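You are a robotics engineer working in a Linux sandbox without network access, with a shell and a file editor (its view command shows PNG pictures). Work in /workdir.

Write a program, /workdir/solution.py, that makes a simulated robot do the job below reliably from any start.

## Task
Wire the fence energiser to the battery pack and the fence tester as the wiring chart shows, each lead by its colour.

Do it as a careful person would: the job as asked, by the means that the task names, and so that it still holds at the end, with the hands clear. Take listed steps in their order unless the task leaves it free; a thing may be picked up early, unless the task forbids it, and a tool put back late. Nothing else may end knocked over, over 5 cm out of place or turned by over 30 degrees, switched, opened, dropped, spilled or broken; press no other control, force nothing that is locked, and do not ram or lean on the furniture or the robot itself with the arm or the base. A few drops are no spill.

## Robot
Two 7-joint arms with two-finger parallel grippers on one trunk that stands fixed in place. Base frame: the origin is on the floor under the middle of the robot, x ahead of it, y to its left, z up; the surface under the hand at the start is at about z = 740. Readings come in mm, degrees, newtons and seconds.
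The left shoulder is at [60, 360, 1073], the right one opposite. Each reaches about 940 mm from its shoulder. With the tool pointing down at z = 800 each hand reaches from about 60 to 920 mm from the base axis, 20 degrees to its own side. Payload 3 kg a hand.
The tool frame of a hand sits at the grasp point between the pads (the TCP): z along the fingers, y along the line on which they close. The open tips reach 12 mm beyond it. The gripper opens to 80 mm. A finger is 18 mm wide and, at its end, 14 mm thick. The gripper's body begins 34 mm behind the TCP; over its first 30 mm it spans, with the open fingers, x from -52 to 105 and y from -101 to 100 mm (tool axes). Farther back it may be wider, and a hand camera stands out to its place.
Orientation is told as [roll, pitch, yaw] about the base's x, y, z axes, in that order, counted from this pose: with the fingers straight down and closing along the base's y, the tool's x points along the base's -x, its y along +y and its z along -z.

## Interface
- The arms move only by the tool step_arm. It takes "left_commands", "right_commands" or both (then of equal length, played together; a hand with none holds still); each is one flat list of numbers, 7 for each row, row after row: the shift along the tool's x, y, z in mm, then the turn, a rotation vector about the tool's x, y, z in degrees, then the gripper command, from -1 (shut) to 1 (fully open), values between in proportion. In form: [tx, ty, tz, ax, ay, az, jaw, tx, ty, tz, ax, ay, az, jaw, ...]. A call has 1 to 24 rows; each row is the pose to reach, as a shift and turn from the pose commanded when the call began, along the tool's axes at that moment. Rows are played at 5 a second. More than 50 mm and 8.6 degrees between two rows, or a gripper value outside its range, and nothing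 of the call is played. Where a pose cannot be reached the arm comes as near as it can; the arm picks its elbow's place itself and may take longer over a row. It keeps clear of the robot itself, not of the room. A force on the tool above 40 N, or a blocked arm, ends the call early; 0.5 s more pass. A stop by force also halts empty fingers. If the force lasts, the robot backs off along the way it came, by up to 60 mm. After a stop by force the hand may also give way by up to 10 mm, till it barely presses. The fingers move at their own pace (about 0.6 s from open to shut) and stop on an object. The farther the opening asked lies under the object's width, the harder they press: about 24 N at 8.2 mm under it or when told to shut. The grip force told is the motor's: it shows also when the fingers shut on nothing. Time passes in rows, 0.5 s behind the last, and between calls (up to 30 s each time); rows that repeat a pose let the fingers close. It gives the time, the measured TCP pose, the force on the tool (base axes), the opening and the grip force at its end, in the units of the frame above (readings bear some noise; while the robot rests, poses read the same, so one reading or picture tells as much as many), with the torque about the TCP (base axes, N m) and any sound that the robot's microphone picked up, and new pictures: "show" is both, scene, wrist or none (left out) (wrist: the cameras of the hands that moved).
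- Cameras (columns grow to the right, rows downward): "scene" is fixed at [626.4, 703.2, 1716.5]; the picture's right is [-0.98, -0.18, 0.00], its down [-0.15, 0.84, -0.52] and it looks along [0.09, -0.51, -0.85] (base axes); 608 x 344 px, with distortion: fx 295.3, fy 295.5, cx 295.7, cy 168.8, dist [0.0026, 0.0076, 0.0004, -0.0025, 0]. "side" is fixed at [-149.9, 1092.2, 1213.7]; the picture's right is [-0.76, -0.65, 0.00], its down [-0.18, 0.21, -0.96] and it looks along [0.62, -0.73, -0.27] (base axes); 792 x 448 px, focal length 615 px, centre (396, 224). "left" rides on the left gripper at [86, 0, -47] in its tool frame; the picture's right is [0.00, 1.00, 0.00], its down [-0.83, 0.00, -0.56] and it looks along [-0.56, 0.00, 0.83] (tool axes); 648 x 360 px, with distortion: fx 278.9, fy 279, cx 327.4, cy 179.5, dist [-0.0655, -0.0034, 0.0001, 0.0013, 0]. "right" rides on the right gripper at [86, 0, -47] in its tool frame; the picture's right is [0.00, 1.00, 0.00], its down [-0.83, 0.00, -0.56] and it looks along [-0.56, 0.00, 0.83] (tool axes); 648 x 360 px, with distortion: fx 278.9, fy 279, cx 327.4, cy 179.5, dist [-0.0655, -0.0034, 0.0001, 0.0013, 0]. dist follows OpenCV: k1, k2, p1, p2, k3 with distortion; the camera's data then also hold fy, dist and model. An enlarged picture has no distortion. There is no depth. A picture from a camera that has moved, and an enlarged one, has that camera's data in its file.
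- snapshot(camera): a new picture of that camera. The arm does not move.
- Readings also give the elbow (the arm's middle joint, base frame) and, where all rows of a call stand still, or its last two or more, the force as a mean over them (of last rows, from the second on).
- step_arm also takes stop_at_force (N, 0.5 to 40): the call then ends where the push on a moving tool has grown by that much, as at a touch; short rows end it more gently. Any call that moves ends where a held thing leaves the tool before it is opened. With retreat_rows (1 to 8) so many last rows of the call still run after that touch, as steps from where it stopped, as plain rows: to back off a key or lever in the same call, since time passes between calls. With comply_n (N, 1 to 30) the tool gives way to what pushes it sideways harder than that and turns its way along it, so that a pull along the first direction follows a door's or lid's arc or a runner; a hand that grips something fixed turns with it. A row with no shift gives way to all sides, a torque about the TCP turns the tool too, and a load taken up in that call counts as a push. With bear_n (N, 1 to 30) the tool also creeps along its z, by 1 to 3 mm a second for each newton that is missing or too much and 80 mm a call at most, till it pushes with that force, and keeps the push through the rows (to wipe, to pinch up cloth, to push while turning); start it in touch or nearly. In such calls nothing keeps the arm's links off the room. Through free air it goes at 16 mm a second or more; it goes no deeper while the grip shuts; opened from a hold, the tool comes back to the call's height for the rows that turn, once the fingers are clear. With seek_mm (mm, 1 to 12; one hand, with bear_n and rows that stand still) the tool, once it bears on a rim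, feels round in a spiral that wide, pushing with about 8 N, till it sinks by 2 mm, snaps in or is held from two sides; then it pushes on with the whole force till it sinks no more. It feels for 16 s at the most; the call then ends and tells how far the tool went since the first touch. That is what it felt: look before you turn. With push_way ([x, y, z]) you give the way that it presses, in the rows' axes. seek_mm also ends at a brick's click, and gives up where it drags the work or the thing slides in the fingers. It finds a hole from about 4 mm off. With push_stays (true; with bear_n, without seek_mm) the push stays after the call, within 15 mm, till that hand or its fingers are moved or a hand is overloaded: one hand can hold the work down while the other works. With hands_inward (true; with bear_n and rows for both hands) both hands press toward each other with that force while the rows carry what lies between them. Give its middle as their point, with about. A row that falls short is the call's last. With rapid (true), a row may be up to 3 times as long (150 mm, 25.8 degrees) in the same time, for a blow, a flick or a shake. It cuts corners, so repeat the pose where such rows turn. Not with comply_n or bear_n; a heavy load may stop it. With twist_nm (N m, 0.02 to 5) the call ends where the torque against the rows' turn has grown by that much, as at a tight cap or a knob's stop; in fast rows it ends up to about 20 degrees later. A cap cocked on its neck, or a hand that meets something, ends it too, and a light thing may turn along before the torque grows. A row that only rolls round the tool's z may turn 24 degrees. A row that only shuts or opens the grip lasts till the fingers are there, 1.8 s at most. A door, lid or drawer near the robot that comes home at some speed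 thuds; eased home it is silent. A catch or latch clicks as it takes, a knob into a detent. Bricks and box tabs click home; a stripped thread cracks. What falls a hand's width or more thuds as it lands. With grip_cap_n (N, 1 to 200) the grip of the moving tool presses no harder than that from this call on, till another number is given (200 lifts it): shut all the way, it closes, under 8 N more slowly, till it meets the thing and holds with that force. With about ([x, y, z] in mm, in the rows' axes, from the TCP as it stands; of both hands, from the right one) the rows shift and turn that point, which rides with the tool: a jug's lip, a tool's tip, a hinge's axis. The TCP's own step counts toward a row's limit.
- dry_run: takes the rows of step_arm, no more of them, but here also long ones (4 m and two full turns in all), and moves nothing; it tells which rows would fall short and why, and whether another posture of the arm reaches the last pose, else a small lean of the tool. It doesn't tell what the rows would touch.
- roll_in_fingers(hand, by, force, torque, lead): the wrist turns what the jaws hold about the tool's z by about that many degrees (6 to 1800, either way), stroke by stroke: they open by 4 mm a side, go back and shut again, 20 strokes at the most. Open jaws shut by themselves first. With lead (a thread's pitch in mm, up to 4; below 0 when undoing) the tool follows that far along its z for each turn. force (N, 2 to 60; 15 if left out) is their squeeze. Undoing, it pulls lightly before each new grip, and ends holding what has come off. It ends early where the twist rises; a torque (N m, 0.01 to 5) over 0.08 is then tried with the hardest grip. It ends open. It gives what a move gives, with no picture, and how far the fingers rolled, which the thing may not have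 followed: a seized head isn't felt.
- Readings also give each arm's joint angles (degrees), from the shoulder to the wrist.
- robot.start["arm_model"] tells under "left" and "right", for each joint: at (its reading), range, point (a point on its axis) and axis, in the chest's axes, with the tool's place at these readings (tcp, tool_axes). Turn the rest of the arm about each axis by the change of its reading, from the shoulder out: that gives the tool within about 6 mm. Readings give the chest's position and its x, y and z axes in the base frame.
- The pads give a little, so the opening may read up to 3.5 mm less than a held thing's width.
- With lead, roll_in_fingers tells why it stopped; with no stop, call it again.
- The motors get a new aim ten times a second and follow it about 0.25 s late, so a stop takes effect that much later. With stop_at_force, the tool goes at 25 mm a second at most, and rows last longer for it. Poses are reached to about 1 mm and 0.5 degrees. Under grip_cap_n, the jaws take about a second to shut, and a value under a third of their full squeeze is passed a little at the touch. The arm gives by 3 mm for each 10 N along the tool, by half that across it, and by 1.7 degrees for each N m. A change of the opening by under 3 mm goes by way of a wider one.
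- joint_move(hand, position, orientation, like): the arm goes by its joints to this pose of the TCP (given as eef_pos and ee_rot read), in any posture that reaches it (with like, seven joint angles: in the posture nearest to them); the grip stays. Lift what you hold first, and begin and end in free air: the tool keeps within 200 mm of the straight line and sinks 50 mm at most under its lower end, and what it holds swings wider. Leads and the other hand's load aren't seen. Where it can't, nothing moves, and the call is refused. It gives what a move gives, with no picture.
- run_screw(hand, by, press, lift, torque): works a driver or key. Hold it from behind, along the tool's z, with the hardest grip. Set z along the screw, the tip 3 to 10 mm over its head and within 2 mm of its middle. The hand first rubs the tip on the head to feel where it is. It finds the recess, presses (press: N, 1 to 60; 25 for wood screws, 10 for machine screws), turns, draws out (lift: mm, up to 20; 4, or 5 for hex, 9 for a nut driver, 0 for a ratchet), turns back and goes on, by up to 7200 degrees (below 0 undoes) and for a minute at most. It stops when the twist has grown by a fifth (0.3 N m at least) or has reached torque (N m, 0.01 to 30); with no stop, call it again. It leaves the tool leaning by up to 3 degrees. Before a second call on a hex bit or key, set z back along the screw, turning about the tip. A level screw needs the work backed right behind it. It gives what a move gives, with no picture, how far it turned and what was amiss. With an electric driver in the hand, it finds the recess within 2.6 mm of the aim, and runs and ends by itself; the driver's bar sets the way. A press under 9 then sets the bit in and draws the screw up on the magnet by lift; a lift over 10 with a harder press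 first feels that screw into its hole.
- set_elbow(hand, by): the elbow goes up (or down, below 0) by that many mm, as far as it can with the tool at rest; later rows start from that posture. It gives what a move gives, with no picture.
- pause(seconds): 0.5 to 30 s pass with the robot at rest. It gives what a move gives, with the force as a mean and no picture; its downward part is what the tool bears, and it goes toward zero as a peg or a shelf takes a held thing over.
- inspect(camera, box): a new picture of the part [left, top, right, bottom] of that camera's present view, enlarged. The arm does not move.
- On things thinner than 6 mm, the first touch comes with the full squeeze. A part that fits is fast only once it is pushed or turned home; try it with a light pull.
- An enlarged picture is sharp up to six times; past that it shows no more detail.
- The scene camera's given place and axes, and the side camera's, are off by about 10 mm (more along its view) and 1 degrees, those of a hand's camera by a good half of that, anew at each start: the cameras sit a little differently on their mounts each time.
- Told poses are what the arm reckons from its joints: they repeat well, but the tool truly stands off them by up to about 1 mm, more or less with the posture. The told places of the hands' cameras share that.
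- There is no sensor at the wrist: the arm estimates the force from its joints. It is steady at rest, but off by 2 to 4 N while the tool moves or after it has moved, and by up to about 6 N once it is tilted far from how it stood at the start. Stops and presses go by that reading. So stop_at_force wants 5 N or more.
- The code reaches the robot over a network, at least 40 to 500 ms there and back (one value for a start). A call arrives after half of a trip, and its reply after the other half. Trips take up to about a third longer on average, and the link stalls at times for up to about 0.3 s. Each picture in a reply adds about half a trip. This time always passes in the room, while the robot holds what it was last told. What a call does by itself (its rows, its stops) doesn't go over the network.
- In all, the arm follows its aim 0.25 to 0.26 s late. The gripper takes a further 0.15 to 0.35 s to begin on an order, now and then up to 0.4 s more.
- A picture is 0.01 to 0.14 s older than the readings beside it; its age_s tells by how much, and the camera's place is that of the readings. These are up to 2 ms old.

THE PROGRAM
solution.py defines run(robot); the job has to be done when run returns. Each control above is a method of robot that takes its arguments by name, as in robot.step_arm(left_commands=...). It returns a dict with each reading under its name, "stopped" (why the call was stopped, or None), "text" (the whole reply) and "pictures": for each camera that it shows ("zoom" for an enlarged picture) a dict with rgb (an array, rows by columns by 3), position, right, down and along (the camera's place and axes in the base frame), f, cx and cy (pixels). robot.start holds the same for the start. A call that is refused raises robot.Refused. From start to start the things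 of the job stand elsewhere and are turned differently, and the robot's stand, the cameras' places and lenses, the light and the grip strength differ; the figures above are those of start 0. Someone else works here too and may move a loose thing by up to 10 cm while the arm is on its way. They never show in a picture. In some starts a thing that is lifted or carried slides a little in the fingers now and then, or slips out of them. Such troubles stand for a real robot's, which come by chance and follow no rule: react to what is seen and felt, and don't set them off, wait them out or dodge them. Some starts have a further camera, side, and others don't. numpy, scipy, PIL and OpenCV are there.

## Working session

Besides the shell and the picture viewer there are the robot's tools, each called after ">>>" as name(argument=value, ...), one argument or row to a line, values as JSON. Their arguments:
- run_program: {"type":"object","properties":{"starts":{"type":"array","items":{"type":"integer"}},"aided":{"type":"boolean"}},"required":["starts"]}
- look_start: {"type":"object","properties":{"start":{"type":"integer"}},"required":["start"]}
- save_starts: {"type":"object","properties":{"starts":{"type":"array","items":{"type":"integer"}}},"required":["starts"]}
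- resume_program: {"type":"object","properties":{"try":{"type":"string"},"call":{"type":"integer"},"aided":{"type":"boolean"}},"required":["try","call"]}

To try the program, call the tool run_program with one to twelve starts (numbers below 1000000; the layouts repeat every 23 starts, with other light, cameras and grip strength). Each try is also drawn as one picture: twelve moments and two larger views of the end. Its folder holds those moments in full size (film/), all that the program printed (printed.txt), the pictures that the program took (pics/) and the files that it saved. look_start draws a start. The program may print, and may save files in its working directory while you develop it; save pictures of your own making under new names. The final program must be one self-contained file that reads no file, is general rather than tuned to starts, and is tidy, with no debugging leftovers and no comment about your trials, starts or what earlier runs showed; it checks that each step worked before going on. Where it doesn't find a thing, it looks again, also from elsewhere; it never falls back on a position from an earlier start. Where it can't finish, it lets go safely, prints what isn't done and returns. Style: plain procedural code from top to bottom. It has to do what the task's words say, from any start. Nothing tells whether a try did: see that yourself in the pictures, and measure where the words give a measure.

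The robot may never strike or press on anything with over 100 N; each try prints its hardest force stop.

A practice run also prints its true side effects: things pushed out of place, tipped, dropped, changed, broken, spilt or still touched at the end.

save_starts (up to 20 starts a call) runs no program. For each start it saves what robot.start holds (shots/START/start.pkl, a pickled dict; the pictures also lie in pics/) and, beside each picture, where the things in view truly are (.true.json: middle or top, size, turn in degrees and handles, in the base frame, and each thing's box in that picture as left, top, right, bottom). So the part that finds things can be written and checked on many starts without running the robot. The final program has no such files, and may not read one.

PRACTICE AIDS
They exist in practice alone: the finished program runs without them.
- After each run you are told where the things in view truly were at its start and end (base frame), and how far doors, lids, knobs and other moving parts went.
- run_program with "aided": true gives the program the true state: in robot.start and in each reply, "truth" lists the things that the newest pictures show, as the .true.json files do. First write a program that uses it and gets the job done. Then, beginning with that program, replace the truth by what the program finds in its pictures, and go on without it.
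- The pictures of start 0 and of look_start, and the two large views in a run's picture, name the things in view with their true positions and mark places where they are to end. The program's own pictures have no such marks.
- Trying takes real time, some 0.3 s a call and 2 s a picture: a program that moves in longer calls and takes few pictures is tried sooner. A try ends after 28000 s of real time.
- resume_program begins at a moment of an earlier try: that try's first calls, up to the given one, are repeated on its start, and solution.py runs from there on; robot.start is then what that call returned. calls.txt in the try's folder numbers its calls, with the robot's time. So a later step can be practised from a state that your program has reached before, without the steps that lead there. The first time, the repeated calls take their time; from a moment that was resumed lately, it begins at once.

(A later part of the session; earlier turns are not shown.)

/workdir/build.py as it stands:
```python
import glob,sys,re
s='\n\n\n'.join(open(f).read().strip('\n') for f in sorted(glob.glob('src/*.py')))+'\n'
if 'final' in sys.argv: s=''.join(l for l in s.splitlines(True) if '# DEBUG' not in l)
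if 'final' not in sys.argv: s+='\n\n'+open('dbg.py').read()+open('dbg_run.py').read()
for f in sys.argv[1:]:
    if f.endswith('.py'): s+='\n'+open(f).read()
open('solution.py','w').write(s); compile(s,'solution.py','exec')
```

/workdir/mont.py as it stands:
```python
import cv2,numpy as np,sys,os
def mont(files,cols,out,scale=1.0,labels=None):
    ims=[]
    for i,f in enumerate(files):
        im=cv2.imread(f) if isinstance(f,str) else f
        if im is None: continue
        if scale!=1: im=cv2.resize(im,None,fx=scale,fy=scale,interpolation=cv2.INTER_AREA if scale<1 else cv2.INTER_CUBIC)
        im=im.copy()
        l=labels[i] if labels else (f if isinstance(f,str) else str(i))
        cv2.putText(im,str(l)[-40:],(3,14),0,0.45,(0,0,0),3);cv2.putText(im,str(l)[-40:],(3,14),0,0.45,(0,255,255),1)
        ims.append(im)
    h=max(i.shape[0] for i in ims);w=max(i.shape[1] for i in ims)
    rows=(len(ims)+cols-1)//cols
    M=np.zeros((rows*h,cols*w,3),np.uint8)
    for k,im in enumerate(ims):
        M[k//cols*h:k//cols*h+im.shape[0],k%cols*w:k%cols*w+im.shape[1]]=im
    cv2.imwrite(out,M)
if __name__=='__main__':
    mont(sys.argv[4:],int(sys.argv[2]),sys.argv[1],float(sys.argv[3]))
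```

View /workdir/runs/039_start1045/film.png

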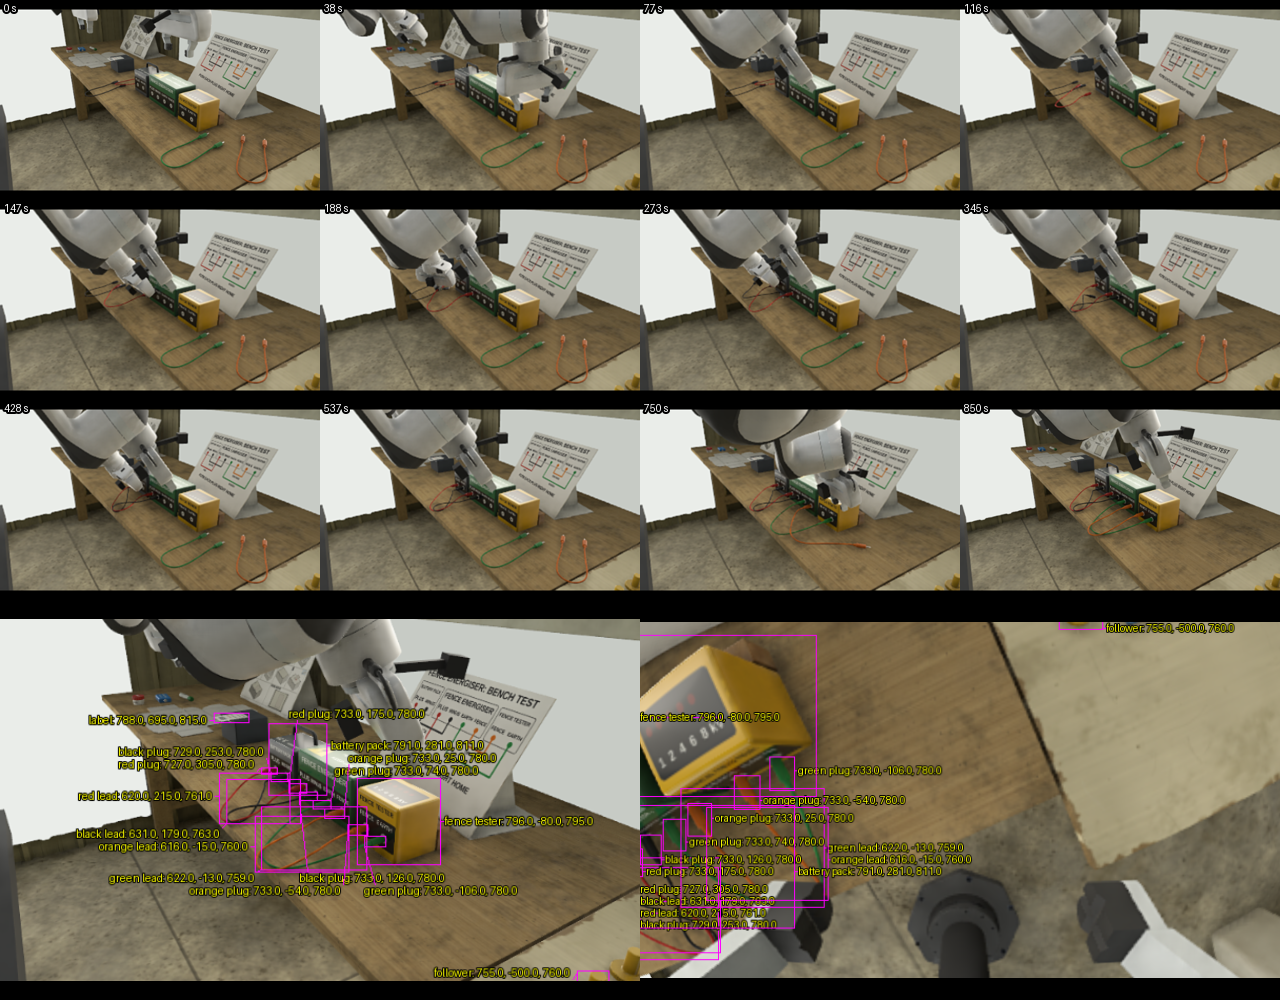

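>>> run_program(
  starts=[727,728,729,730,732,735,736,737,739,742,743,745],
)

```text
start 727: the program ran to its end; ended at 709 s after 293 calls; force stops 0; side effects: none; picture: runs/040_start727/film.png
truly, at the start (base frame, mm): red lead middle [755.0, 564.0, 743.0]; red plug middle [878.0, 566.0, 746.0], turned -105.0 degrees; red plug middle [861.0, 500.0, 746.0], turned -105.0 degrees; black lead middle [677.0, 627.0, 744.0]; black plug middle [801.0, 637.0, 746.0], turned -101.0 degrees; black plug middle [787.0, 571.0, 746.0], turned -102.0 degrees; green lead middle [570.0, -98.0, 741.0]; green plug middle [690.0, -67.0, 746.0], turned -91.0 degrees; green plug middle [688.0, -134.0, 746.0], turned -91.0 degrees; orange lead middle [751.0, -149.0, 743.0]; orange plug middle [874.0, -110.0, 746.0], turned -114.0 degrees; orange plug middle [847.0, -172.0, 746.0], turned -114.0 degrees; fence tester middle [795.0, 20.0, 795.0], turned -90.0 degrees; fence energiser middle [784.0, 201.0, 800.0], turned -91.0 degrees
truly, at the end (base frame, mm): red lead middle [599.0, 327.0, 757.0]; red plug middle [698.0, 406.0, 780.0], turned -87.0 degrees; red plug middle [726.0, 275.0, 780.0], turned -90.0 degrees; black lead middle [599.0, 280.0, 756.0]; black plug middle [699.0, 355.0, 780.0], turned -88.0 degrees; black plug middle [726.0, 226.0, 780.0], turned -90.0 degrees; green lead middle [619.0, 83.0, 759.0]; green plug middle [725.0, 174.0, 780.0], turned -90.0 degrees; green plug middle [733.0, -6.0, 780.0], turned -90.0 degrees; orange lead middle [619.0, 58.0, 760.0]; orange plug middle [725.0, 126.0, 780.0], turned -91.0 degrees; orange plug middle [733.0, 46.0, 780.0], turned -90.0 degrees; battery pack middle [761.0, 383.0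, 811.0], turned -88.0 degrees; label middle [788.0, 795.0, 815.0], turned -90.0 degrees; fence tester middle [796.0, 20.0, 795.0], turned -90.0 degrees; follower middle [755.0, -400.0, 760.0], turned -90.0 degrees

start 728: the program ran to its end; ended at 635 s after 272 calls; force stops 0; side effects: none; picture: runs/040_start728/film.png
truly, at the start (base frame, mm): red lead middle [773.0, 477.0, 743.0]; red plug middle [885.0, 529.0, 746.0], turned -81.0 degrees; red plug middle [895.0, 462.0, 746.0], turned -81.0 degrees; black lead middle [625.0, 656.0, 743.0]; black plug middle [748.0, 643.0, 746.0], turned -112.0 degrees; black plug middle [723.0, 580.0, 746.0], turned -112.0 degrees; green lead middle [583.0, -163.0, 742.0]; green plug middle [669.0, -75.0, 746.0], turned -60.0 degrees; green plug middle [703.0, -133.0, 746.0], turned -60.0 degrees; orange lead middle [759.0, -186.0, 743.0]; orange plug middle [884.0, -209.0, 746.0], turned -123.0 degrees; orange plug middle [847.0, -266.0, 746.0], turned -123.0 degrees; fence tester middle [795.0, -30.0, 795.0], turned -90.0 degrees; battery pack middle [795.0, 330.0, 811.0], turned -90.0 degrees; fence energiser middle [795.0, 150.0, 800.0], turned -90.0 degrees
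truly, at the end (base frame, mm): red lead middle [618.0, 284.0, 758.0]; red plug middle [732.0, 355.0, 780.0], turned -89.0 degrees; red plug middle [733.0, 225.0, 780.0], turned -90.0 degrees; black lead middle [618.0, 240.0, 760.0]; black plug middle [733.0, 303.0, 780.0], turned -90.0 degrees; black plug middle [733.0, 176.0, 780.0], turned -90.0 degrees; green lead middle [622.0, 35.0, 759.0]; green plug middle [733.0, 124.0, 780.0], turned -90.0 degrees; green plug middle [733.0, -56.0, 780.0], turned -90.0 degrees; orange lead middle [617.0, 28.0, 760.0]; orange plug middle [733.0, 75.0, 780.0], turned -90.0 degrees; orange plug middle [733.0, -4.0, 779.0], turned -90.0 degrees; label middle [788.0, 745.0, 815.0], turned -90.0 degrees; battery pack middle [796.0, 329.0, 811.0], turned -89.0 degrees; fence tester middle [796.0, -30.0, 795.0], turned -90.0 degrees; follower middle [755.0, -450.0, 760.0], turned -90.0 degrees

start 729: the program ran to its end; ended at 686 s after 298 calls; force stops 0; side effects: none; picture: runs/040_start729/film.png
truly, at the start (base frame, mm): red lead middle [783.0, 471.0, 743.0]; red plug middle [908.0, 458.0, 746.0], turned -116.0 degrees; red plug middle [878.0, 397.0, 746.0], turned -116.0 degrees; black lead middle [638.0, 526.0, 743.0]; black plug middle [740.0, 596.0, 746.0], turned -71.0 degrees; black plug middle [761.0, 531.0, 746.0], turned -71.0 degrees; green lead middle [788.0, -252.0, 743.0]; green plug middle [879.0, -178.0, 746.0], turned -63.0 degrees; green plug middle [910.0, -238.0, 746.0], turned -63.0 degrees; orange lead middle [694.0, -257.0, 743.0]; orange plug middle [817.0, -247.0, 746.0], turned -101.0 degrees; orange plug middle [804.0, -314.0, 746.0], turned -101.0 degrees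; fence tester middle [795.0, -80.0, 795.0], turned -90.0 degrees
truly, at the end (base frame, mm): red lead middle [618.0, 230.0, 761.0]; red plug middle [732.0, 306.0, 780.0], turned -89.0 degrees; red plug middle [733.0, 175.0, 780.0], turned -90.0 degrees; black lead middle [618.0, 189.0, 759.0]; black plug middle [732.0, 254.0, 780.0], turned -90.0 degrees; black plug middle [733.0, 126.0, 780.0], turned -90.0 degrees; green lead middle [624.0, -13.0, 758.0]; green plug middle [733.0, 74.0, 780.0], turned -90.0 degrees; green plug middle [733.0, -105.0, 780.0], turned -91.0 degrees; orange lead middle [617.0, -12.0, 759.0]; orange plug middle [733.0, 25.0, 780.0], turned -90.0 degrees; orange plug middle [733.0, -54.0, 780.0], turned -90.0 degrees; label middle [788.0, 695.0, 815.0], turned -90.0 degrees; battery pack middle [795.0, 280.0, 811.0], turned -90.0 degrees; fence tester middle [796.0, -80.0, 795.0], turned -90.0 degrees; follower middle [755.0, -500.0, 760.0], turned -90.0 degrees

start 730: the program ran to its end; ended at 615 s after 272 calls; force stops 0; side effects: none; picture: runs/040_start730/film.png
truly, at the start (base frame, mm): red lead middle [579.0, 337.0, 742.0]; red plug middle [702.0, 350.0, 746.0], turned -100.0 degrees; red plug middle [691.0, 284.0, 746.0], turned -100.0 degrees; black lead middle [607.0, 564.0, 743.0]; black plug middle [730.0, 578.0, 746.0], turned -99.0 degrees; black plug middle [719.0, 511.0, 746.0], turned -99.0 degrees; green lead middle [681.0, -181.0, 745.0]; green plug middle [801.0, -182.0, 746.0], turned -104.0 degrees; green plug middle [785.0, -248.0, 746.0], turned -104.0 degrees; orange lead middle [573.0, -167.0, 742.0]; orange plug middle [695.0, -148.0, 746.0], turned -97.0 degrees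; orange plug middle [687.0, -215.0, 746.0], turned -97.0 degrees; fence tester middle [795.0, -80.0, 795.0], turned -90.0 degrees; battery pack middle [795.0, 280.0, 811.0], turned -90.0 degrees
truly, at the end (base frame, mm): red lead middle [618.0, 238.0, 759.0]; red plug middle [733.0, 305.0, 780.0], turned -90.0 degrees; red plug middle [733.0, 175.0, 780.0], turned -90.0 degrees; black lead middle [618.0, 188.0, 759.0]; black plug middle [733.0, 253.0, 779.0], turned -90.0 degrees; black plug middle [733.0, 126.0, 780.0], turned -90.0 degrees; green lead middle [623.0, -11.0, 759.0]; green plug middle [733.0, 74.0, 780.0], turned -90.0 degrees; green plug middle [733.0, -106.0, 780.0], turned -90.0 degrees; orange lead middle [617.0, -11.0, 760.0]; orange plug middle [733.0, 25.0, 780.0], turned -90.0 degrees; orange plug middle [733.0, -54.0, 780.0], turned -90.0 degrees; label middle [788.0, 695.0, 815.0], turned -90.0 degrees; battery pack middle [796.0, 280.0, 811.0], turned -90.0 degrees; fence tester middle [796.0, -80.0, 795.0], turned -90.0 degrees; follower middle [755.0, -500.0, 760.0], turned -90.0 degrees

start 732: the program ran to its end; ended at 600 s after 258 calls; force stops 0; side effects: none; picture: runs/040_start732/film.png
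truly, at the start (base frame, mm): red lead middle [573.0, 337.0, 742.0]; red plug middle [658.0, 426.0, 746.0], turned -60.0 degrees; red plug middle [692.0, 368.0, 746.0], turned -60.0 degrees; black lead middle [681.0, 627.0, 743.0]; black plug middle [799.0, 591.0, 746.0], turned -123.0 degrees; black plug middle [763.0, 534.0, 746.0], turned -123.0 degrees; green lead middle [572.0, -165.0, 742.0]; green plug middle [695.0, -176.0, 746.0], turned -111.0 degrees; green plug middle [671.0, -239.0, 746.0], turned -111.0 degrees; orange lead middle [720.0, -261.0, 743.0]; orange plug middle [838.0, -209.0, 746.0], turned -106.0 degrees; orange plug middle [820.0, -274.0, 746.0], turned -106.0 degrees; fence tester middle [795.0, -80.0, 795.0], turned -90.0 degrees; battery pack middle [789.0, 287.0, 811.0], turned -89.0 degrees; fence energiser middle [795.0, 100.0, 800.0], turned -90.0 degrees
truly, at the end (base frame, mm): red lead middle [615.0, 238.0, 759.0]; red plug middle [726.0, 312.0, 780.0], turned -89.0 degrees; red plug middle [733.0, 175.0, 780.0], turned -90.0 degrees; black lead middle [615.0, 189.0, 759.0]; black plug middle [727.0, 260.0, 780.0], turned -90.0 degrees; black plug middle [733.0, 126.0, 780.0], turned -90.0 degrees; green lead middle [622.0, -13.0, 759.0]; green plug middle [733.0, 74.0, 780.0], turned -90.0 degrees; green plug middle [733.0, -106.0, 780.0], turned -90.0 degrees; orange lead middle [621.0, -38.0, 760.0]; orange plug middle [733.0, 25.0, 780.0], turned -90.0 degrees; orange plug middle [733.0, -54.0, 780.0], turned -90.0 degrees; label middle [788.0, 695.0, 815.0], turned -90.0 degrees; battery pack middle [789.0, 287.0, 811.0], turned -89.0 degrees; fence tester middle [796.0, -80.0, 795.0], turned -90.0 degrees; follower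 middle [755.0, -500.0, 760.0], turned -90.0 degrees

start 735: the program ran to its end; ended at 670 s after 293 calls; force stops 0; side effects: none; picture: runs/040_start735/film.png
truly, at the start (base frame, mm): red lead middle [815.0, 389.0, 743.0]; red plug middle [920.0, 388.0, 746.0], turned -89.0 degrees; red plug middle [921.0, 320.0, 746.0], turned -89.0 degrees; black lead middle [738.0, 519.0, 743.0]; black plug middle [859.0, 546.0, 746.0], turned -94.0 degrees; black plug middle [855.0, 478.0, 746.0], turned -94.0 degrees; green lead middle [706.0, -238.0, 743.0]; green plug middle [817.0, -183.0, 746.0], turned -80.0 degrees; green plug middle [829.0, -250.0, 746.0], turned -80.0 degrees; orange lead middle [683.0, -356.0, 743.0]; orange plug middle [788.0, -291.0, 746.0], turned -74.0 degrees; orange plug middle [806.0, -356.0, 746.0], turned -74.0 degrees; fence tester middle [772.0, -88.0, 795.0], turned -93.0 degrees; fence energiser middle [795.0, 100.0, 800.0], turned -90.0 degrees; battery pack middle [781.0, 282.0, 811.0], turned -89.0 degrees
truly, at the end (base frame, mm): red lead middle [620.0, 254.0, 759.0]; red plug middle [718.0, 305.0, 780.0], turned -88.0 degrees; red plug middle [733.0, 175.0, 780.0], turned -90.0 degrees; black lead middle [611.0, 182.0, 759.0]; black plug middle [719.0, 253.0, 780.0], turned -89.0 degrees; black plug middle [733.0, 126.0, 780.0], turned -90.0 degrees; green lead middle [622.0, -15.0, 759.0]; green plug middle [733.0, 73.0, 780.0], turned -90.0 degrees; green plug middle [733.0, -108.0, 780.0], turned -90.0 degrees; orange lead middle [616.0, -12.0, 759.0]; orange plug middle [733.0, 25.0, 780.0], turned -90.0 degrees; orange plug middle [733.0, -56.0, 779.0], turned -90.0 degrees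; battery pack middle [781.0, 281.0, 811.0], turned -88.0 degrees; label middle [788.0, 695.0, 815.0], turned -90.0 degrees; fence tester middle [796.0, -82.0, 795.0], turned -90.0 degrees; follower middle [755.0, -500.0, 760.0], turned -90.0 degrees

start 736: the program ran to its end; ended at 659 s after 290 calls; force stops 0; side effects: none; picture: runs/040_start736/film.png
truly, at the start (base frame, mm): red lead middle [761.0, 380.0, 743.0]; red plug middle [866.0, 437.0, 746.0], turned -70.0 degrees; red plug middle [889.0, 373.0, 746.0], turned -70.0 degrees; black lead middle [601.0, 591.0, 743.0]; black plug middle [716.0, 546.0, 746.0], turned -127.0 degrees; black plug middle [675.0, 492.0, 746.0], turned -127.0 degrees; green lead middle [752.0, -232.0, 744.0]; green plug middle [865.0, -185.0, 746.0], turned -81.0 degrees; green plug middle [876.0, -252.0, 746.0], turned -81.0 degrees; orange lead middle [657.0, -276.0, 743.0]; orange plug middle [762.0, -210.0, 746.0], turned -74.0 degrees; orange plug middle [781.0, -275.0, 746.0], turned -74.0 degrees; fence tester middle [795.0, -80.0, 795.0], turned -90.0 degrees; battery pack middle [795.0, 280.0, 811.0], turned -90.0 degrees; fence energiser middle [795.0, 100.0, 800.0], turned -90.0 degrees
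truly, at the end (base frame, mm): red lead middle [618.0, 247.0, 759.0]; red plug middle [732.0, 306.0, 780.0], turned -90.0 degrees; red plug middle [733.0, 175.0, 780.0], turned -90.0 degrees; black lead middle [617.0, 187.0, 760.0]; black plug middle [732.0, 254.0, 780.0], turned -90.0 degrees; black plug middle [733.0, 126.0, 780.0], turned -90.0 degrees; green lead middle [622.0, -10.0, 759.0]; green plug middle [733.0, 74.0, 780.0], turned -90.0 degrees; green plug middle [733.0, -105.0, 780.0], turned -90.0 degrees; orange lead middle [617.0, -9.0, 760.0]; orange plug middle [733.0, 25.0, 780.0], turned -90.0 degrees; orange plug middle [733.0, -53.0, 780.0], turned -90.0 degrees; label middle [788.0, 695.0, 815.0], turned -90.0 degrees; battery pack middle [795.0, 280.0, 811.0], turned -90.0 degrees; fence tester middle [796.0, -80.0, 795.0], turned -90.0 degrees; follower middle [755.0, -500.0, 760.0], turned -90.0 degrees

start 737: the program ran to its end; ended at 602 s after 264 calls; force stops 1, the hardest at 40 N; side effects: none; picture: runs/040_start737/film.png
truly, at the start (base frame, mm): red lead middle [644.0, 449.0, 743.0]; red plug middle [761.0, 489.0, 746.0], turned -87.0 degrees; red plug middle [764.0, 421.0, 746.0], turned -87.0 degrees; black lead middle [737.0, 633.0, 743.0]; black plug middle [855.0, 596.0, 746.0], turned -123.0 degrees; black plug middle [818.0, 540.0, 746.0], turned -123.0 degrees; green lead middle [575.0, -31.0, 742.0]; green plug middle [697.0, -18.0, 746.0], turned -100.0 degrees; green plug middle [686.0, -84.0, 746.0], turned -100.0 degrees; orange lead middle [580.0, -195.0, 742.0]; orange plug middle [701.0, -171.0, 746.0], turned -94.0 degrees; orange plug middle [696.0, -238.0, 746.0], turned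 -94.0 degrees; fence tester middle [795.0, -30.0, 795.0], turned -90.0 degrees; battery pack middle [795.0, 330.0, 811.0], turned -90.0 degrees; fence energiser middle [795.0, 150.0, 800.0], turned -90.0 degrees
truly, at the end (base frame, mm): red lead middle [618.0, 289.0, 759.0]; red plug middle [732.0, 356.0, 780.0], turned -90.0 degrees; red plug middle [733.0, 225.0, 780.0], turned -90.0 degrees; black lead middle [617.0, 239.0, 760.0]; black plug middle [732.0, 304.0, 780.0], turned -90.0 degrees; black plug middle [733.0, 176.0, 780.0], turned -90.0 degrees; green lead middle [622.0, 36.0, 759.0]; green plug middle [733.0, 124.0, 780.0], turned -90.0 degrees; green plug middle [733.0, -56.0, 780.0], turned -90.0 degrees; orange lead middle [616.0, 42.0, 761.0]; orange plug middle [733.0, 75.0, 780.0], turned -90.0 degrees; orange plug middle [733.0, -4.0, 780.0], turned -90.0 degrees; label middle [788.0, 745.0, 815.0], turned -90.0 degrees; fence tester middle [796.0, -30.0, 795.0], turned -90.0 degrees; battery pack middle [795.0, 330.0, 811.0], turned -90.0 degrees; follower middle [755.0, -450.0, 760.0], turned -90.0 degrees

start 739: the program ran to its end; ended at 553 s after 231 calls; force stops 0; side effects: none; picture: runs/040_start739/film.png
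truly, at the start (base frame, mm): red lead middle [635.0, 371.0, 743.0]; red plug middle [739.0, 439.0, 746.0], turned -73.0 degrees; red plug middle [759.0, 374.0, 746.0], turned -73.0 degrees; black lead middle [587.0, 561.0, 742.0]; black plug middle [710.0, 547.0, 746.0], turned -112.0 degrees; black plug middle [684.0, 485.0, 746.0], turned -112.0 degrees; green lead middle [576.0, -27.0, 742.0]; green plug middle [691.0, -72.0, 746.0], turned -127.0 degrees; green plug middle [650.0, -126.0, 746.0], turned -127.0 degrees; orange lead middle [632.0, -354.0, 743.0]; orange plug middle [728.0, -277.0, 746.0], turned -67.0 degrees; orange plug middle [754.0, -340.0, 746.0], turned -67.0 degrees; fence tester middle [795.0, -80.0, 795.0], turned -90.0 degrees; battery pack middle [795.0, 280.0, 811.0], turned -90.0 degrees; fence energiser middle [795.0, 100.0, 800.0], turned -90.0 degrees
truly, at the end (base frame, mm): red lead middle [618.0, 239.0, 759.0]; red plug middle [732.0, 306.0, 780.0], turned -91.0 degrees; red plug middle [733.0, 175.0, 780.0], turned -90.0 degrees; black lead middle [617.0, 189.0, 760.0]; black plug middle [732.0, 254.0, 780.0], turned -90.0 degrees; black plug middle [733.0, 126.0, 780.0], turned -90.0 degrees; green lead middle [622.0, -15.0, 759.0]; green plug middle [733.0, 74.0, 780.0], turned -90.0 degrees; green plug middle [733.0, -106.0, 780.0], turned -90.0 degrees; orange lead middle [616.0, -10.0, 760.0]; orange plug middle [733.0, 25.0, 780.0], turned -90.0 degrees; orange plug middle [733.0, -54.0, 780.0], turned -90.0 degrees; label middle [788.0, 695.0, 815.0], turned -90.0 degrees; battery pack middle [795.0, 280.0, 811.0], turned -90.0 degrees; fence tester middle [796.0, -80.0, 795.0], turned -90.0 degrees; follower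 middle [755.0, -500.0, 760.0], turned -90.0 degrees

start 742: the program ran to its end; ended at 695 s after 303 calls; force stops 0; side effects: none; picture: runs/040_start742/film.png
truly, at the start (base frame, mm): red lead middle [786.0, 407.0, 743.0]; red plug middle [892.0, 471.0, 746.0], turned -75.0 degrees; red plug middle [910.0, 406.0, 746.0], turned -75.0 degrees; black lead middle [656.0, 459.0, 743.0]; black plug middle [775.0, 492.0, 746.0], turned -90.0 degrees; black plug middle [775.0, 424.0, 747.0], turned -90.0 degrees; green lead middle [785.0, -210.0, 743.0]; green plug middle [908.0, -201.0, 746.0], turned -102.0 degrees; green plug middle [894.0, -268.0, 746.0], turned -102.0 degrees; orange lead middle [625.0, -345.0, 743.0]; orange plug middle [737.0, -293.0, 746.0], turned -81.0 degrees; orange plug middle [748.0, -360.0, 746.0], turned -81.0 degrees; battery pack middle [780.0, 281.0, 811.0], turned -91.0 degrees; fence tester middle [795.0, -80.0, 795.0], turned -90.0 degrees; fence energiser middle [795.0, 100.0, 800.0], turned -90.0 degrees
truly, at the end (base frame, mm): red lead middle [611.0, 231.0, 759.0]; red plug middle [717.0, 307.0, 780.0], turned -91.0 degrees; red plug middle [733.0, 175.0, 780.0], turned -90.0 degrees; black lead middle [610.0, 185.0, 758.0]; black plug middle [717.0, 256.0, 780.0], turned -91.0 degrees; black plug middle [733.0, 126.0, 780.0], turned -90.0 degrees; green lead middle [622.0, -14.0, 759.0]; green plug middle [733.0, 74.0, 780.0], turned -90.0 degrees; green plug middle [733.0, -106.0, 780.0], turned -90.0 degrees; orange lead middle [616.0, -8.0, 760.0]; orange plug middle [733.0, 25.0, 780.0], turned -90.0 degrees; orange plug middle [733.0, -54.0, 779.0], turned -90.0 degrees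; battery pack middle [780.0, 281.0, 811.0], turned -91.0 degrees; label middle [788.0, 695.0, 815.0], turned -90.0 degrees; fence tester middle [796.0, -80.0, 795.0], turned -90.0 degrees; follower middle [755.0, -500.0, 760.0], turned -90.0 degrees

start 743: the program ran to its end; ended at 815 s after 301 calls; force stops 0; side effects: none; picture: runs/040_start743/film.png
truly, at the start (base frame, mm): red lead middle [596.0, 438.0, 743.0]; red plug middle [719.0, 452.0, 746.0], turned -99.0 degrees; red plug middle [708.0, 385.0, 746.0], turned -99.0 degrees; black lead middle [700.0, 462.0, 744.0]; black plug middle [821.0, 484.0, 746.0], turned -94.0 degrees; black plug middle [816.0, 416.0, 746.0], turned -94.0 degrees; green lead middle [657.0, -191.0, 743.0]; green plug middle [779.0, -175.0, 746.0], turned -99.0 degrees; green plug middle [769.0, -243.0, 746.0], turned -99.0 degrees; orange lead middle [811.0, -350.0, 743.0]; orange plug middle [916.0, -284.0, 746.0], turned -74.0 degrees; orange plug middle [934.0, -349.0, 746.0], turned -74.0 degrees; fence tester middle [776.0, -86.0, 795.0], turned -94.0 degrees; battery pack middle [790.0, 284.0, 811.0], turned -89.0 degrees; fence energiser middle [795.0, 100.0, 800.0], turned -90.0 degrees
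truly, at the end (base frame, mm): red lead middle [615.0, 233.0, 759.0]; red plug middle [727.0, 307.0, 779.0], turned -88.0 degrees; red plug middle [733.0, 175.0, 780.0], turned -90.0 degrees; black lead middle [617.0, 184.0, 758.0]; black plug middle [730.0, 255.0, 780.0], turned -88.0 degrees; black plug middle [733.0, 126.0, 780.0], turned -90.0 degrees; green lead middle [618.0, -8.0, 759.0]; green plug middle [733.0, 74.0, 780.0], turned -90.0 degrees; green plug middle [725.0, -105.0, 780.0], turned -96.0 degrees; orange lead middle [615.0, -15.0, 760.0]; orange plug middle [733.0, 25.0, 780.0], turned -90.0 degrees; orange plug middle [730.0, -53.0, 780.0], turned -95.0 degrees; label middle [788.0, 695.0, 815.0], turned -90.0 degrees; fence tester middle [790.0, -85.0, 795.0], turned -96.0 degrees; battery pack middle [792.0, 283.0, 811.0], turned -88.0 degrees; follower middle [755.0, -500.0, 760.0], turned -90.0 degrees

start 745: the program ran to its end; ended at 769 s after 323 calls; force stops 0; side effects: none; picture: runs/040_start745/film.png
truly, at the start (base frame, mm): red lead middle [636.0, 401.0, 744.0]; red plug middle [751.0, 448.0, 747.0], turned -81.0 degrees; red plug middle [757.0, 381.0, 746.0], turned -84.0 degrees; black lead middle [745.0, 450.0, 743.0]; black plug middle [856.0, 503.0, 746.0], turned -80.0 degrees; black plug middle [868.0, 436.0, 746.0], turned -81.0 degrees; green lead middle [784.0, -225.0, 743.0]; green plug middle [892.0, -163.0, 746.0], turned -76.0 degrees; green plug middle [908.0, -229.0, 746.0], turned -76.0 degrees; orange lead middle [715.0, -388.0, 743.0]; orange plug middle [791.0, -290.0, 746.0], turned -54.0 degrees; orange plug middle [831.0, -345.0, 746.0], turned -54.0 degrees; fence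 tester middle [795.0, -80.0, 795.0], turned -90.0 degrees; battery pack middle [795.0, 280.0, 811.0], turned -90.0 degrees; fence energiser middle [795.0, 100.0, 800.0], turned -90.0 degrees
truly, at the end (base frame, mm): red lead middle [618.0, 237.0, 759.0]; red plug middle [732.0, 305.0, 780.0], turned -89.0 degrees; red plug middle [733.0, 175.0, 780.0], turned -90.0 degrees; black lead middle [618.0, 187.0, 760.0]; black plug middle [733.0, 253.0, 780.0], turned -90.0 degrees; black plug middle [733.0, 126.0, 780.0], turned -90.0 degrees; green lead middle [622.0, -14.0, 759.0]; green plug middle [733.0, 74.0, 780.0], turned -90.0 degrees; green plug middle [733.0, -106.0, 780.0], turned -90.0 degrees; orange lead middle [616.0, -12.0, 760.0]; orange plug middle [733.0, 25.0, 780.0], turned -90.0 degrees; orange plug middle [733.0, -54.0, 780.0], turned -90.0 degrees; label middle [788.0, 695.0, 815.0], turned -90.0 degrees; battery pack middle [796.0, 279.0, 811.0], turned -90.0 degrees; fence tester middle [796.0, -80.0, 795.0], turned -90.0 degrees; follower middle [755.0, -500.0, 760.0], turned -90.0 degrees
```

```bash
cd /workdir && cat runs/040_*/printed.txt | head; head -c 600 runs/040_start737/calls.txt; echo; grep -n -i "stop\|force" runs/040_start737/calls.txt | grep -v "stop_at_force" | cut -c1-250 | head -20; cat seq2.py
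```

```text
1 17.1 s joint_move
2 18.5 s step_arm
3 18.6 s snapshot
4 21.8 s step_arm
5 21.9 s snapshot
6 24.5 s step_arm
7 24.6 s snapshot
8 27.2 s step_arm
9 27.3 s snapshot
10 35.3 s joint_move
11 36.7 s step_arm
12 36.8 s snapshot
13 40.0 s step_arm
14 40.1 s snapshot
15 42.7 s step_arm
16 42.8 s snapshot
17 45.2 s step_arm
18 45.2 s snapshot
19 52.3 s step_arm
20 52.4 s snapshot
21 59.4 s step_arm
22 59.4 s snapshot
23 62.2 s joint_move
24 64.3 s step_arm
25 64.4 s snapshot
26 67.0 s dry_run
27 70.8 s step_arm
28 75.3 s step_arm
29 75.4 s snapshot
30 78.9 s step_arm
31 80.0 s step_arm
32 84.5 s step_
import sys,cv2,glob
from mont import mont
ims=[];names=[]
for a in sys.argv[1:]:
    if 'start' in a: d=a; continue
    ims.append(cv2.imread(glob.glob(f'runs/{d}/pics/{int(a):03d}_*.png')[0])); names.append(d[-3:]+':'+a)
mont(ims,4,'v/a.png',0.7,names)
```

```bash
cd /workdir && cut -c1-170 runs/040_start737/calls.txt | awk 'NR>=1' | sed -n '20,60p'
```

```text
20 52.4 s snapshot
21 59.4 s step_arm
22 59.4 s snapshot
23 62.2 s joint_move
24 64.3 s step_arm
25 64.4 s snapshot
26 67.0 s dry_run
27 70.8 s step_arm
28 75.3 s step_arm
29 75.4 s snapshot
30 78.9 s step_arm
31 80.0 s step_arm
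32 84.5 s step_arm
33 85.8 s step_arm
34 87.3 s step_arm
35 88.7 s step_arm
36 93.3 s step_arm
37 93.3 s snapshot
38 100.2 s step_arm
39 100.2 s snapshot
40 101.1 s joint_move
41 103.3 s step_arm
42 103.3 s snapshot
43 105.8 s dry_run
44 110.4 s step_arm
45 114.9 s step_arm
46 115.0 s snapshot
47 118.5 s step_arm
48 119.5 s step_arm
49 121.1 s step_arm
50 125.6 s step_arm
51 127.0 s step_arm
52 128.5 s step_arm
53 129.9 s step_arm
54 135.3 s step_arm
55 135.3 s snapshot
56 141.7 s step_arm
57 141.8 s snapshot
58 142.6 s joint_move
59 144.8 s step_arm
60 144.9 s snapshot
```

View /workdir/runs/040_start737/film.png

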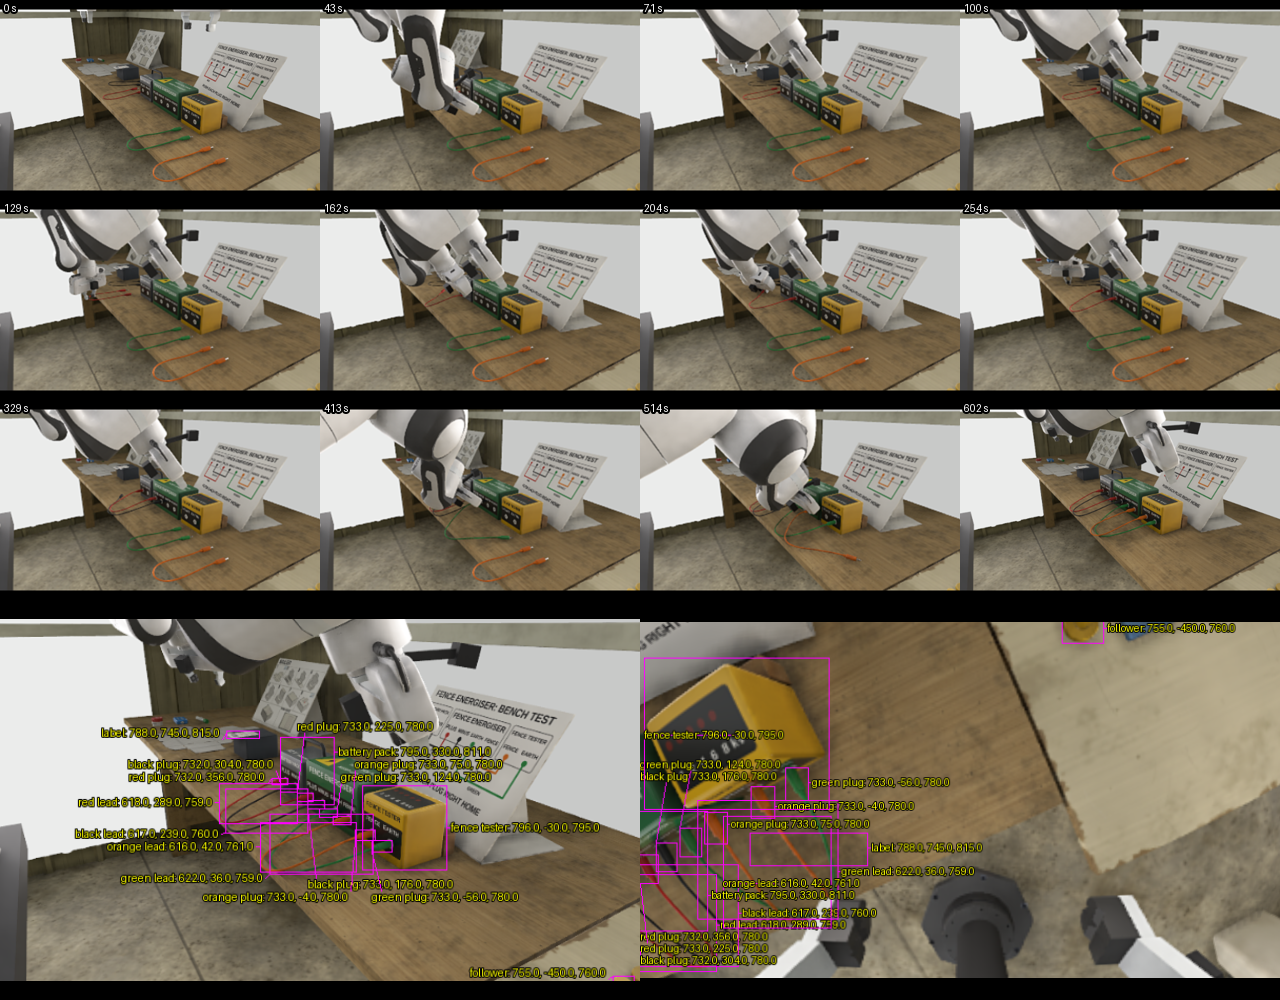

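```bash
cd /workdir && cat dbg.py dbg_run.py odd.sh; ls runs/040_start737/pics | wc -l; ls runs/040_start737/pics | grep png | tr '\n' ' '
```

```text
def draw_scene(scene, views, plugs=(), traces=(), heights=None, marks=()):
    grid=level_grid(scene['corner'],scene['seen'].shape,scene['height'])
    im=np.zeros(grid.shape,np.float32); near=np.full(grid.shape[:2],np.inf)
    for v in views:
        a,ok=sample(v,grid); d=np.where(ok,np.linalg.norm(grid-v['position'],axis=2),np.inf)
        im[d<near]=a[d<near]; near=np.minimum(near,d)
    im=np.ascontiguousarray(im[...,::-1]).astype(np.uint8)
    px=lambda p: tuple(int(round(v)) for v in (np.asarray(p)[:2]-scene['corner'])[::-1])
    if heights is not None:
        im[cv2.morphologyEx(np.float32(heights),cv2.MORPH_GRADIENT,disc(3))>0]=(255,0,255)
    for t in traces:
        for p in t: cv2.circle(im,px(p),2,(255,255,0),-1)
    for p in plugs:
        cv2.arrowedLine(im,px(p['middle']),px(p['middle']+45*ahead(p['yaw'])),(255,255,255),2)
    for a,b in marks: cv2.arrowedLine(im,px(a),px(b),(0,255,255),2)
    return np.ascontiguousarray(im[::-1,::-1])

import pickle, time, traceback
np.set_printoptions(precision=1, suppress=True, linewidth=220)
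LOG = open('log.txt', 'w'); DB = {'n': 0, 'views': [], 'scene': None}
def say(*a):
    print('%6.1f' % STATE['reading']['time'], *a, file=LOG); LOG.flush()
class Spy:
    def __init__(s, r): s.r = r; s.start = r.start; s.Refused = r.Refused; s.n = 0
    def __getattr__(s, name):
        def f(**k):
            s.n += 1
            r = getattr(s.r, name)(**k)
            h = k.get('hand') or ('left' if 'left_commands' in k else 'right')
            if name in ('step_arm', 'joint_move'):
                print('      #%d' % s.n, h[0], r[h + '_eef_pos'], r[h + '_ee_rot'], 'F', r[h + '_contact_force'], 'w', r[h + '_width'], 'q', [int(q) for q in r[h + '_joint angles']], ('STOP ' + r['stopped']) if r['stopped'] else '', ('HEARD ' + str(r['heard'])) if r.get('heard') else '', r.get('the %s tool went since the first touch' % h, ''), file=LOG)
            if name == 'dry_run' and 'every row' not in r['text']: say('   dry', r['text'][:200].replace('\n', ' '))
            if name in ('snapshot', 'inspect'): DB['truth'] = r.get('truth'); DB['call'] = s.n
            return r
        return f
def wrap(name, after=None, before=None):
    f = globals()[name]
    def g(*a, **k):
        if before: before(*a)
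        r = f(*a, **k)
        if after: after(r, *a)
        return r
    globals()[name] = g
def keep(v, *a):
    import copy
    DB['views'].append(dict(view={k: x for k, x in v.items() if k != 'tints'}, call=DB['call'], truth=DB.get('truth'), by=[f.name for f in traceback.extract_stack() if f.name not in ('g', 'keep')][-3:],
        state=copy.deepcopy({k: x for k, x in STATE.items() if k not in ('reading', 'hand_points')})))
wrap('picture', keep)
wrap('level_map', lambda r, views, *a: r.update(views=views))
def flush():
    if DB['scene']:
        sc, P = DB['scene']; DB['n'] += 1
        cv2.imwrite('map_%02d.jpg' % DB['n'], draw_scene(sc, sc['views'], [p for c, p in P], [trace_cable(sc, c, p)[::2] for c, p in P], sc['heights'], DB['marks']))
    DB['scene'] = None
def seen(r, scene, hand, *a):
    flush(); DB['scene'] = (scene, r); DB['marks'] = []
    say('MAP', DB['n'] + 1, hand, ' | '.join('%s %s %.0f %.2f' % (c, p['middle'][:2], p['yaw'], p['score']) for c, p in r))
wrap('loose_plugs', seen)
wrap('burial', lambda r, s, h, c, p: r > 0.01 and say('  buried', c, round(float(r), 2)))
wrap('find_unit', lambda r, v, n, *a: say('  unit', n, r['middle'][:2], round(float(r['yaw']), 1), round(float(r['score']), 2)))
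def tugging(robot, hand, c, poses):
    say('TUG', c, poses[0][:5], '->', poses[-1][:5]); DB['marks'] += list(zip(poses[1:], poses[2:]))
wrap('shift_lead', lambda r,*a: r or say('  TUGFAIL'), tugging)
def picking(robot, hand, c, p, g):
    say('PICK', c, g[:5], 'skew', g[3]-p['yaw']); DB['marks'].append((g[:3] - 100 * ahead(g[3] + 90), g[:3] + 100 * ahead(g[3] + 90)))
wrap('pick', lambda r, *a: say('  picked' if r is not None else '  PICKFAIL', r), picking)
wrap('plug_in', lambda r, robot, h, s, *a: say('PLUGGED' if r else 'PLUGFAIL', s))
wrap('calibrate', lambda r, h, *a: say('calib', h, r, STATE['mount'][h]))
wrap('get_bearings', lambda r, *a: say('bearings', r, STATE.get('bench'), STATE.get('edge')))
wrap('seating_gap', lambda r, v, s: say('  gap' if r < 2.1 else '  GAP', s, round(float(r), 1)))
wrap('plug_in_fingers', lambda r, *a: say('  held', r))
wrap('find_hole', lambda r, ro, h, home: say('  hole' if r else '  HOLEFAIL', round(float(short_of(h, home)), 1)))
wrap('press', lambda r, *a: DB.update(snap=DB['snap'] or 'snap' in str(STATE['reading'].get('heard'))))
wrap('push_home', lambda r, ro, h, home: say('  press' if DB['snap'] else '  SNAPFAIL', round(float(short_of(h, home)), 1)), lambda *a: DB.update(snap=False))
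wrap('move', lambda r, ro, h, poses, *a: r or STATE['reading']['stopped'] or 'let_go' in [f.name for f in traceback.extract_stack()] or say('  SHORT', h, poses[-1], STATE['aim'][h]))
real_run = run
def run(robot):
    try:
        real_run(Spy(robot))
    except Exception:
        say('CRASH', traceback.format_exc()); print(traceback.format_exc())
    flush(); say('END', sorted(STATE['plugged']).__len__())
    pickle.dump(DB['views'], open('views.pkl', 'wb'))
for f in runs/$1_start*/log.txt; do echo "== ${f:14:-8} tugs $(grep -c ' TUG ' $f) picks $(grep -c ' PICK ' $f) presses $(grep -c ' press ' $f) maps $(grep -c ' MAP ' $f) stops $(grep -c STOP $f) minunit $(grep ' unit ' $f | awk '$1>1{print $NF}' | sort -n | head -1)"; grep -E "FAIL|SHORT|GAP|CRASH|dry|limit|thud|pop|Refus|DROP" $f | cut -c1-${2:-150}; cat ${f%log.txt}printed.txt; done
136
000_left.png 000_right.png 000_scene.png 000_side.png 004_left.png 006_left.png 009_left.png 011_left.png 015_right.png 017_right.png 020_right.png 022_right.png 025_left.png 028_left.png 031_left.png 037_left.png 048_left.png 051_left.png 054_left.png 060_left.png 071_left.png 074_left.png 078_left.png 083_left.png 089_left.png 099_left.png 101_left.png 105_left.png 109_left.png 115_left.png 125_left.png 127_left.png 130_left.png 135_left.png 145_left.png 147_left.png 150_left.png 155_left.png 161_left.png 171_left.png 174_left.png 177_left.png 181_left.png 188_left.png 198_left.png 201_right.png 203_right.png 207_right.png 211_right.png 217_right.png 225_right.png 228_right.png 231_right.png 235_right.png 240_right.png 250_right.png 252_right.png 256_right.png 260_right.png 265_right.png 274_right.png 276_right.png 279_right.png 284_right.png 290_right.png 299_right.png 302_left.png 305_right.png 
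```

```bash
cd /workdir && python build.py && awk '{printf "%s:%s%s ", $1, $2, ($4=="step_arm"?"":substr($4,1,4))} END{print ""}' runs/040_start737/calls.txt | fold -w 220
```

```text
1:17.1join 2:18.5 3:18.6snap 4:21.8 5:21.9snap 6:24.5 7:24.6snap 8:27.2 9:27.3snap 10:35.3join 11:36.7 12:36.8snap 13:40.0 14:40.1snap 15:42.7 16:42.8snap 17:45.2 18:45.2snap 19:52.3 20:52.4snap 21:59.4 22:59.4snap 23:62
.2join 24:64.3 25:64.4snap 26:67.0dry_ 27:70.8 28:75.3 29:75.4snap 30:78.9 31:80.0 32:84.5 33:85.8 34:87.3 35:88.7 36:93.3 37:93.3snap 38:100.2 39:100.2snap 40:101.1join 41:103.3 42:103.3snap 43:105.8dry_ 44:110.4 45:114
.9 46:115.0snap 47:118.5 48:119.5 49:121.1 50:125.6 51:127.0 52:128.5 53:129.9 54:135.3 55:135.3snap 56:141.7 57:141.8snap 58:142.6join 59:144.8 60:144.9snap 61:145.6dry_ 62:148.4 63:152.8 64:152.8snap 65:156.5 66:158.0 
67:162.2 68:165.8 69:165.8snap 70:170.3 71:173.5 72:175.7 73:177.1 74:179.0 75:180.4 76:182.9 77:182.9snap 78:189.4 79:189.5snap 80:190.7join 81:192.9 82:192.9snap 83:193.6dry_ 84:196.0 85:200.3 86:200.4snap 87:204.0 88:
205.7 89:210.3 90:212.3 91:212.3snap 92:216.4 93:219.6 94:221.7 95:223.1 96:225.1 97:226.5 98:229.2 99:229.3snap 100:235.6 101:235.7snap 102:236.6join 103:238.7 104:238.8snap 105:241.4dry_ 106:244.6 107:249.0 108:249.2sn
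ap 109:252.7 110:254.2 111:263.0 112:264.2 113:265.8 114:267.1 115:271.1 116:271.2snap 117:277.9 118:278.0snap 119:278.8join 120:281.0 121:281.1snap 122:281.7dry_ 123:284.1 124:288.4 125:288.5snap 126:292.1 127:293.7 128
:299.1 129:299.9 130:303.1 131:303.2snap 132:307.8 133:310.9 134:313.1 135:315.3 136:316.7 137:318.5 138:319.9 139:322.3 140:322.4snap 141:329.3 142:329.4snap 143:330.8join 144:332.9 145:333.0snap 146:333.6dry_ 147:336.4
 148:340.7 149:340.8snap 150:344.4 151:346.0 152:351.4 153:352.2 154:354.1 155:354.2snap 156:358.9 157:362.1 158:364.2 159:366.4 160:367.8 161:369.8 162:371.2 163:373.8 164:373.8snap 165:381.6 166:383.9 167:384.0snap 168
:390.5 169:390.5snap 170:392.3join 171:394.5 172:394.6snap 173:395.3dry_ 174:397.8 175:402.2 176:402.2snap 177:405.9 178:407.4 179:411.4 180:413.4 181:413.4snap 182:418.2 183:421.4 184:423.6 185:425.0 186:426.8 187:428.2
 188:430.5 189:430.6snap 190:436.7 191:436.7snap 192:438.0join 193:440.2 194:440.2snap 195:440.9dry_ 196:443.3 197:447.6 198:447.7snap 199:451.2 200:452.8 201:457.2 202:459.2 203:459.2snap 204:463.2 205:466.4 206:468.6 2
07:470.7 208:472.1 209:474.1 210:475.5 211:477.9 212:477.9snap 213:484.3 214:484.4snap 215:485.5join 216:487.7 217:487.8snap 218:488.4dry_ 219:490.8 220:495.2 221:495.3snap 222:498.9 223:500.4 224:504.8 225:506.8 226:506
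.9snap 227:511.2 228:514.4 229:516.6 230:518.0 231:520.2 232:521.5 233:523.7 234:523.8snap 235:530.2 236:530.3snap 237:531.4join 238:533.6 239:533.7snap 240:534.3dry_ 241:537.2 242:541.6 243:541.6snap 244:545.2 245:546.8
 246:552.2 247:554.6 248:556.5 249:556.6snap 250:561.5 251:564.7 252:566.9 253:568.2 254:570.0 255:571.4 256:573.6 257:573.7snap 258:580.7 259:583.9 260:584.0snap 261:592.2 262:594.9 263:595.0snap 264:602.4 
```

>>> run_program(
  starts=[737],
)

```text
start 737: the program ran to its end; ended at 575 s after 253 calls; force stops 0; side effects: none; picture: runs/041_start737/film.png
truly, at the start (base frame, mm): red lead middle [644.0, 449.0, 743.0]; red plug middle [761.0, 489.0, 746.0], turned -87.0 degrees; red plug middle [764.0, 421.0, 746.0], turned -87.0 degrees; black lead middle [737.0, 633.0, 743.0]; black plug middle [855.0, 596.0, 746.0], turned -123.0 degrees; black plug middle [818.0, 540.0, 746.0], turned -123.0 degrees; green lead middle [575.0, -31.0, 742.0]; green plug middle [697.0, -18.0, 746.0], turned -100.0 degrees; green plug middle [686.0, -84.0, 746.0], turned -100.0 degrees; orange lead middle [580.0, -195.0, 742.0]; orange plug middle [701.0, -171.0, 746.0], turned -94.0 degrees; orange plug middle [696.0, -238.0, 746.0], turned -94.0 degrees; fence tester middle [795.0, -30.0, 795.0], turned -90.0 degrees; battery pack middle [795.0, 330.0, 811.0], turned -90.0 degrees; fence energiser middle [795.0, 150.0, 800.0], turned -90.0 degrees
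truly, at the end (base frame, mm): red lead middle [618.0, 288.0, 759.0]; red plug middle [732.0, 356.0, 780.0], turned -90.0 degrees; red plug middle [733.0, 225.0, 780.0], turned -90.0 degrees; black lead middle [617.0, 239.0, 760.0]; black plug middle [732.0, 304.0, 780.0], turned -90.0 degrees; black plug middle [733.0, 176.0, 780.0], turned -90.0 degrees; green lead middle [622.0, 35.0, 760.0]; green plug middle [733.0, 124.0, 780.0], turned -90.0 degrees; green plug middle [733.0, -56.0, 780.0], turned -90.0 degrees; orange lead middle [616.0, 42.0, 760.0]; orange plug middle [733.0, 75.0, 780.0], turned -90.0 degrees; orange plug middle [733.0, -4.0, 779.0], turned -90.0 degrees; label middle [788.0, 745.0, 815.0], turned -90.0 degrees; fence tester middle [796.0, -30.0, 795.0], turned -90.0 degrees; battery pack middle [795.0, 330.0, 811.0], turned -90.0 degrees; follower middle [755.0, -450.0, 760.0], turned -90.0 degrees
```

```bash
cd /workdir && cat > solution.py <<'E'
def run(robot):
    s = robot.start
    print(s.get("stopped"), s["time"], [ (h, s[h+"_eef_pos"], s[h+"_ee_rot"], s[h+"_contact_force"]) for h in ("left","right")])
E
grep -n "STOP" runs/041_start737/log.txt | cut -c1-220 | head -20
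```

```text
257:      #211 r [708.5, 75.3, 789.0] [-0.3, 35.0, 179.5] F [-1.8, 1.3, 0.1] w 11.9 q [4, 66, 42, 79, -95, 44, -88] STOP stopped in row 10 (right hand): the force on the tool changed by as much as was asked; the commande
259:      #213 r [712.3, 75.8, 787.3] [0.3, 34.5, 179.8] F [-2.1, 1.3, -1.5] w 11.9 q [5, 67, 42, 78, -94, 44, -90] STOP stopped in row 13 (right hand): the force on the tool changed by as much as was asked; the commande
```

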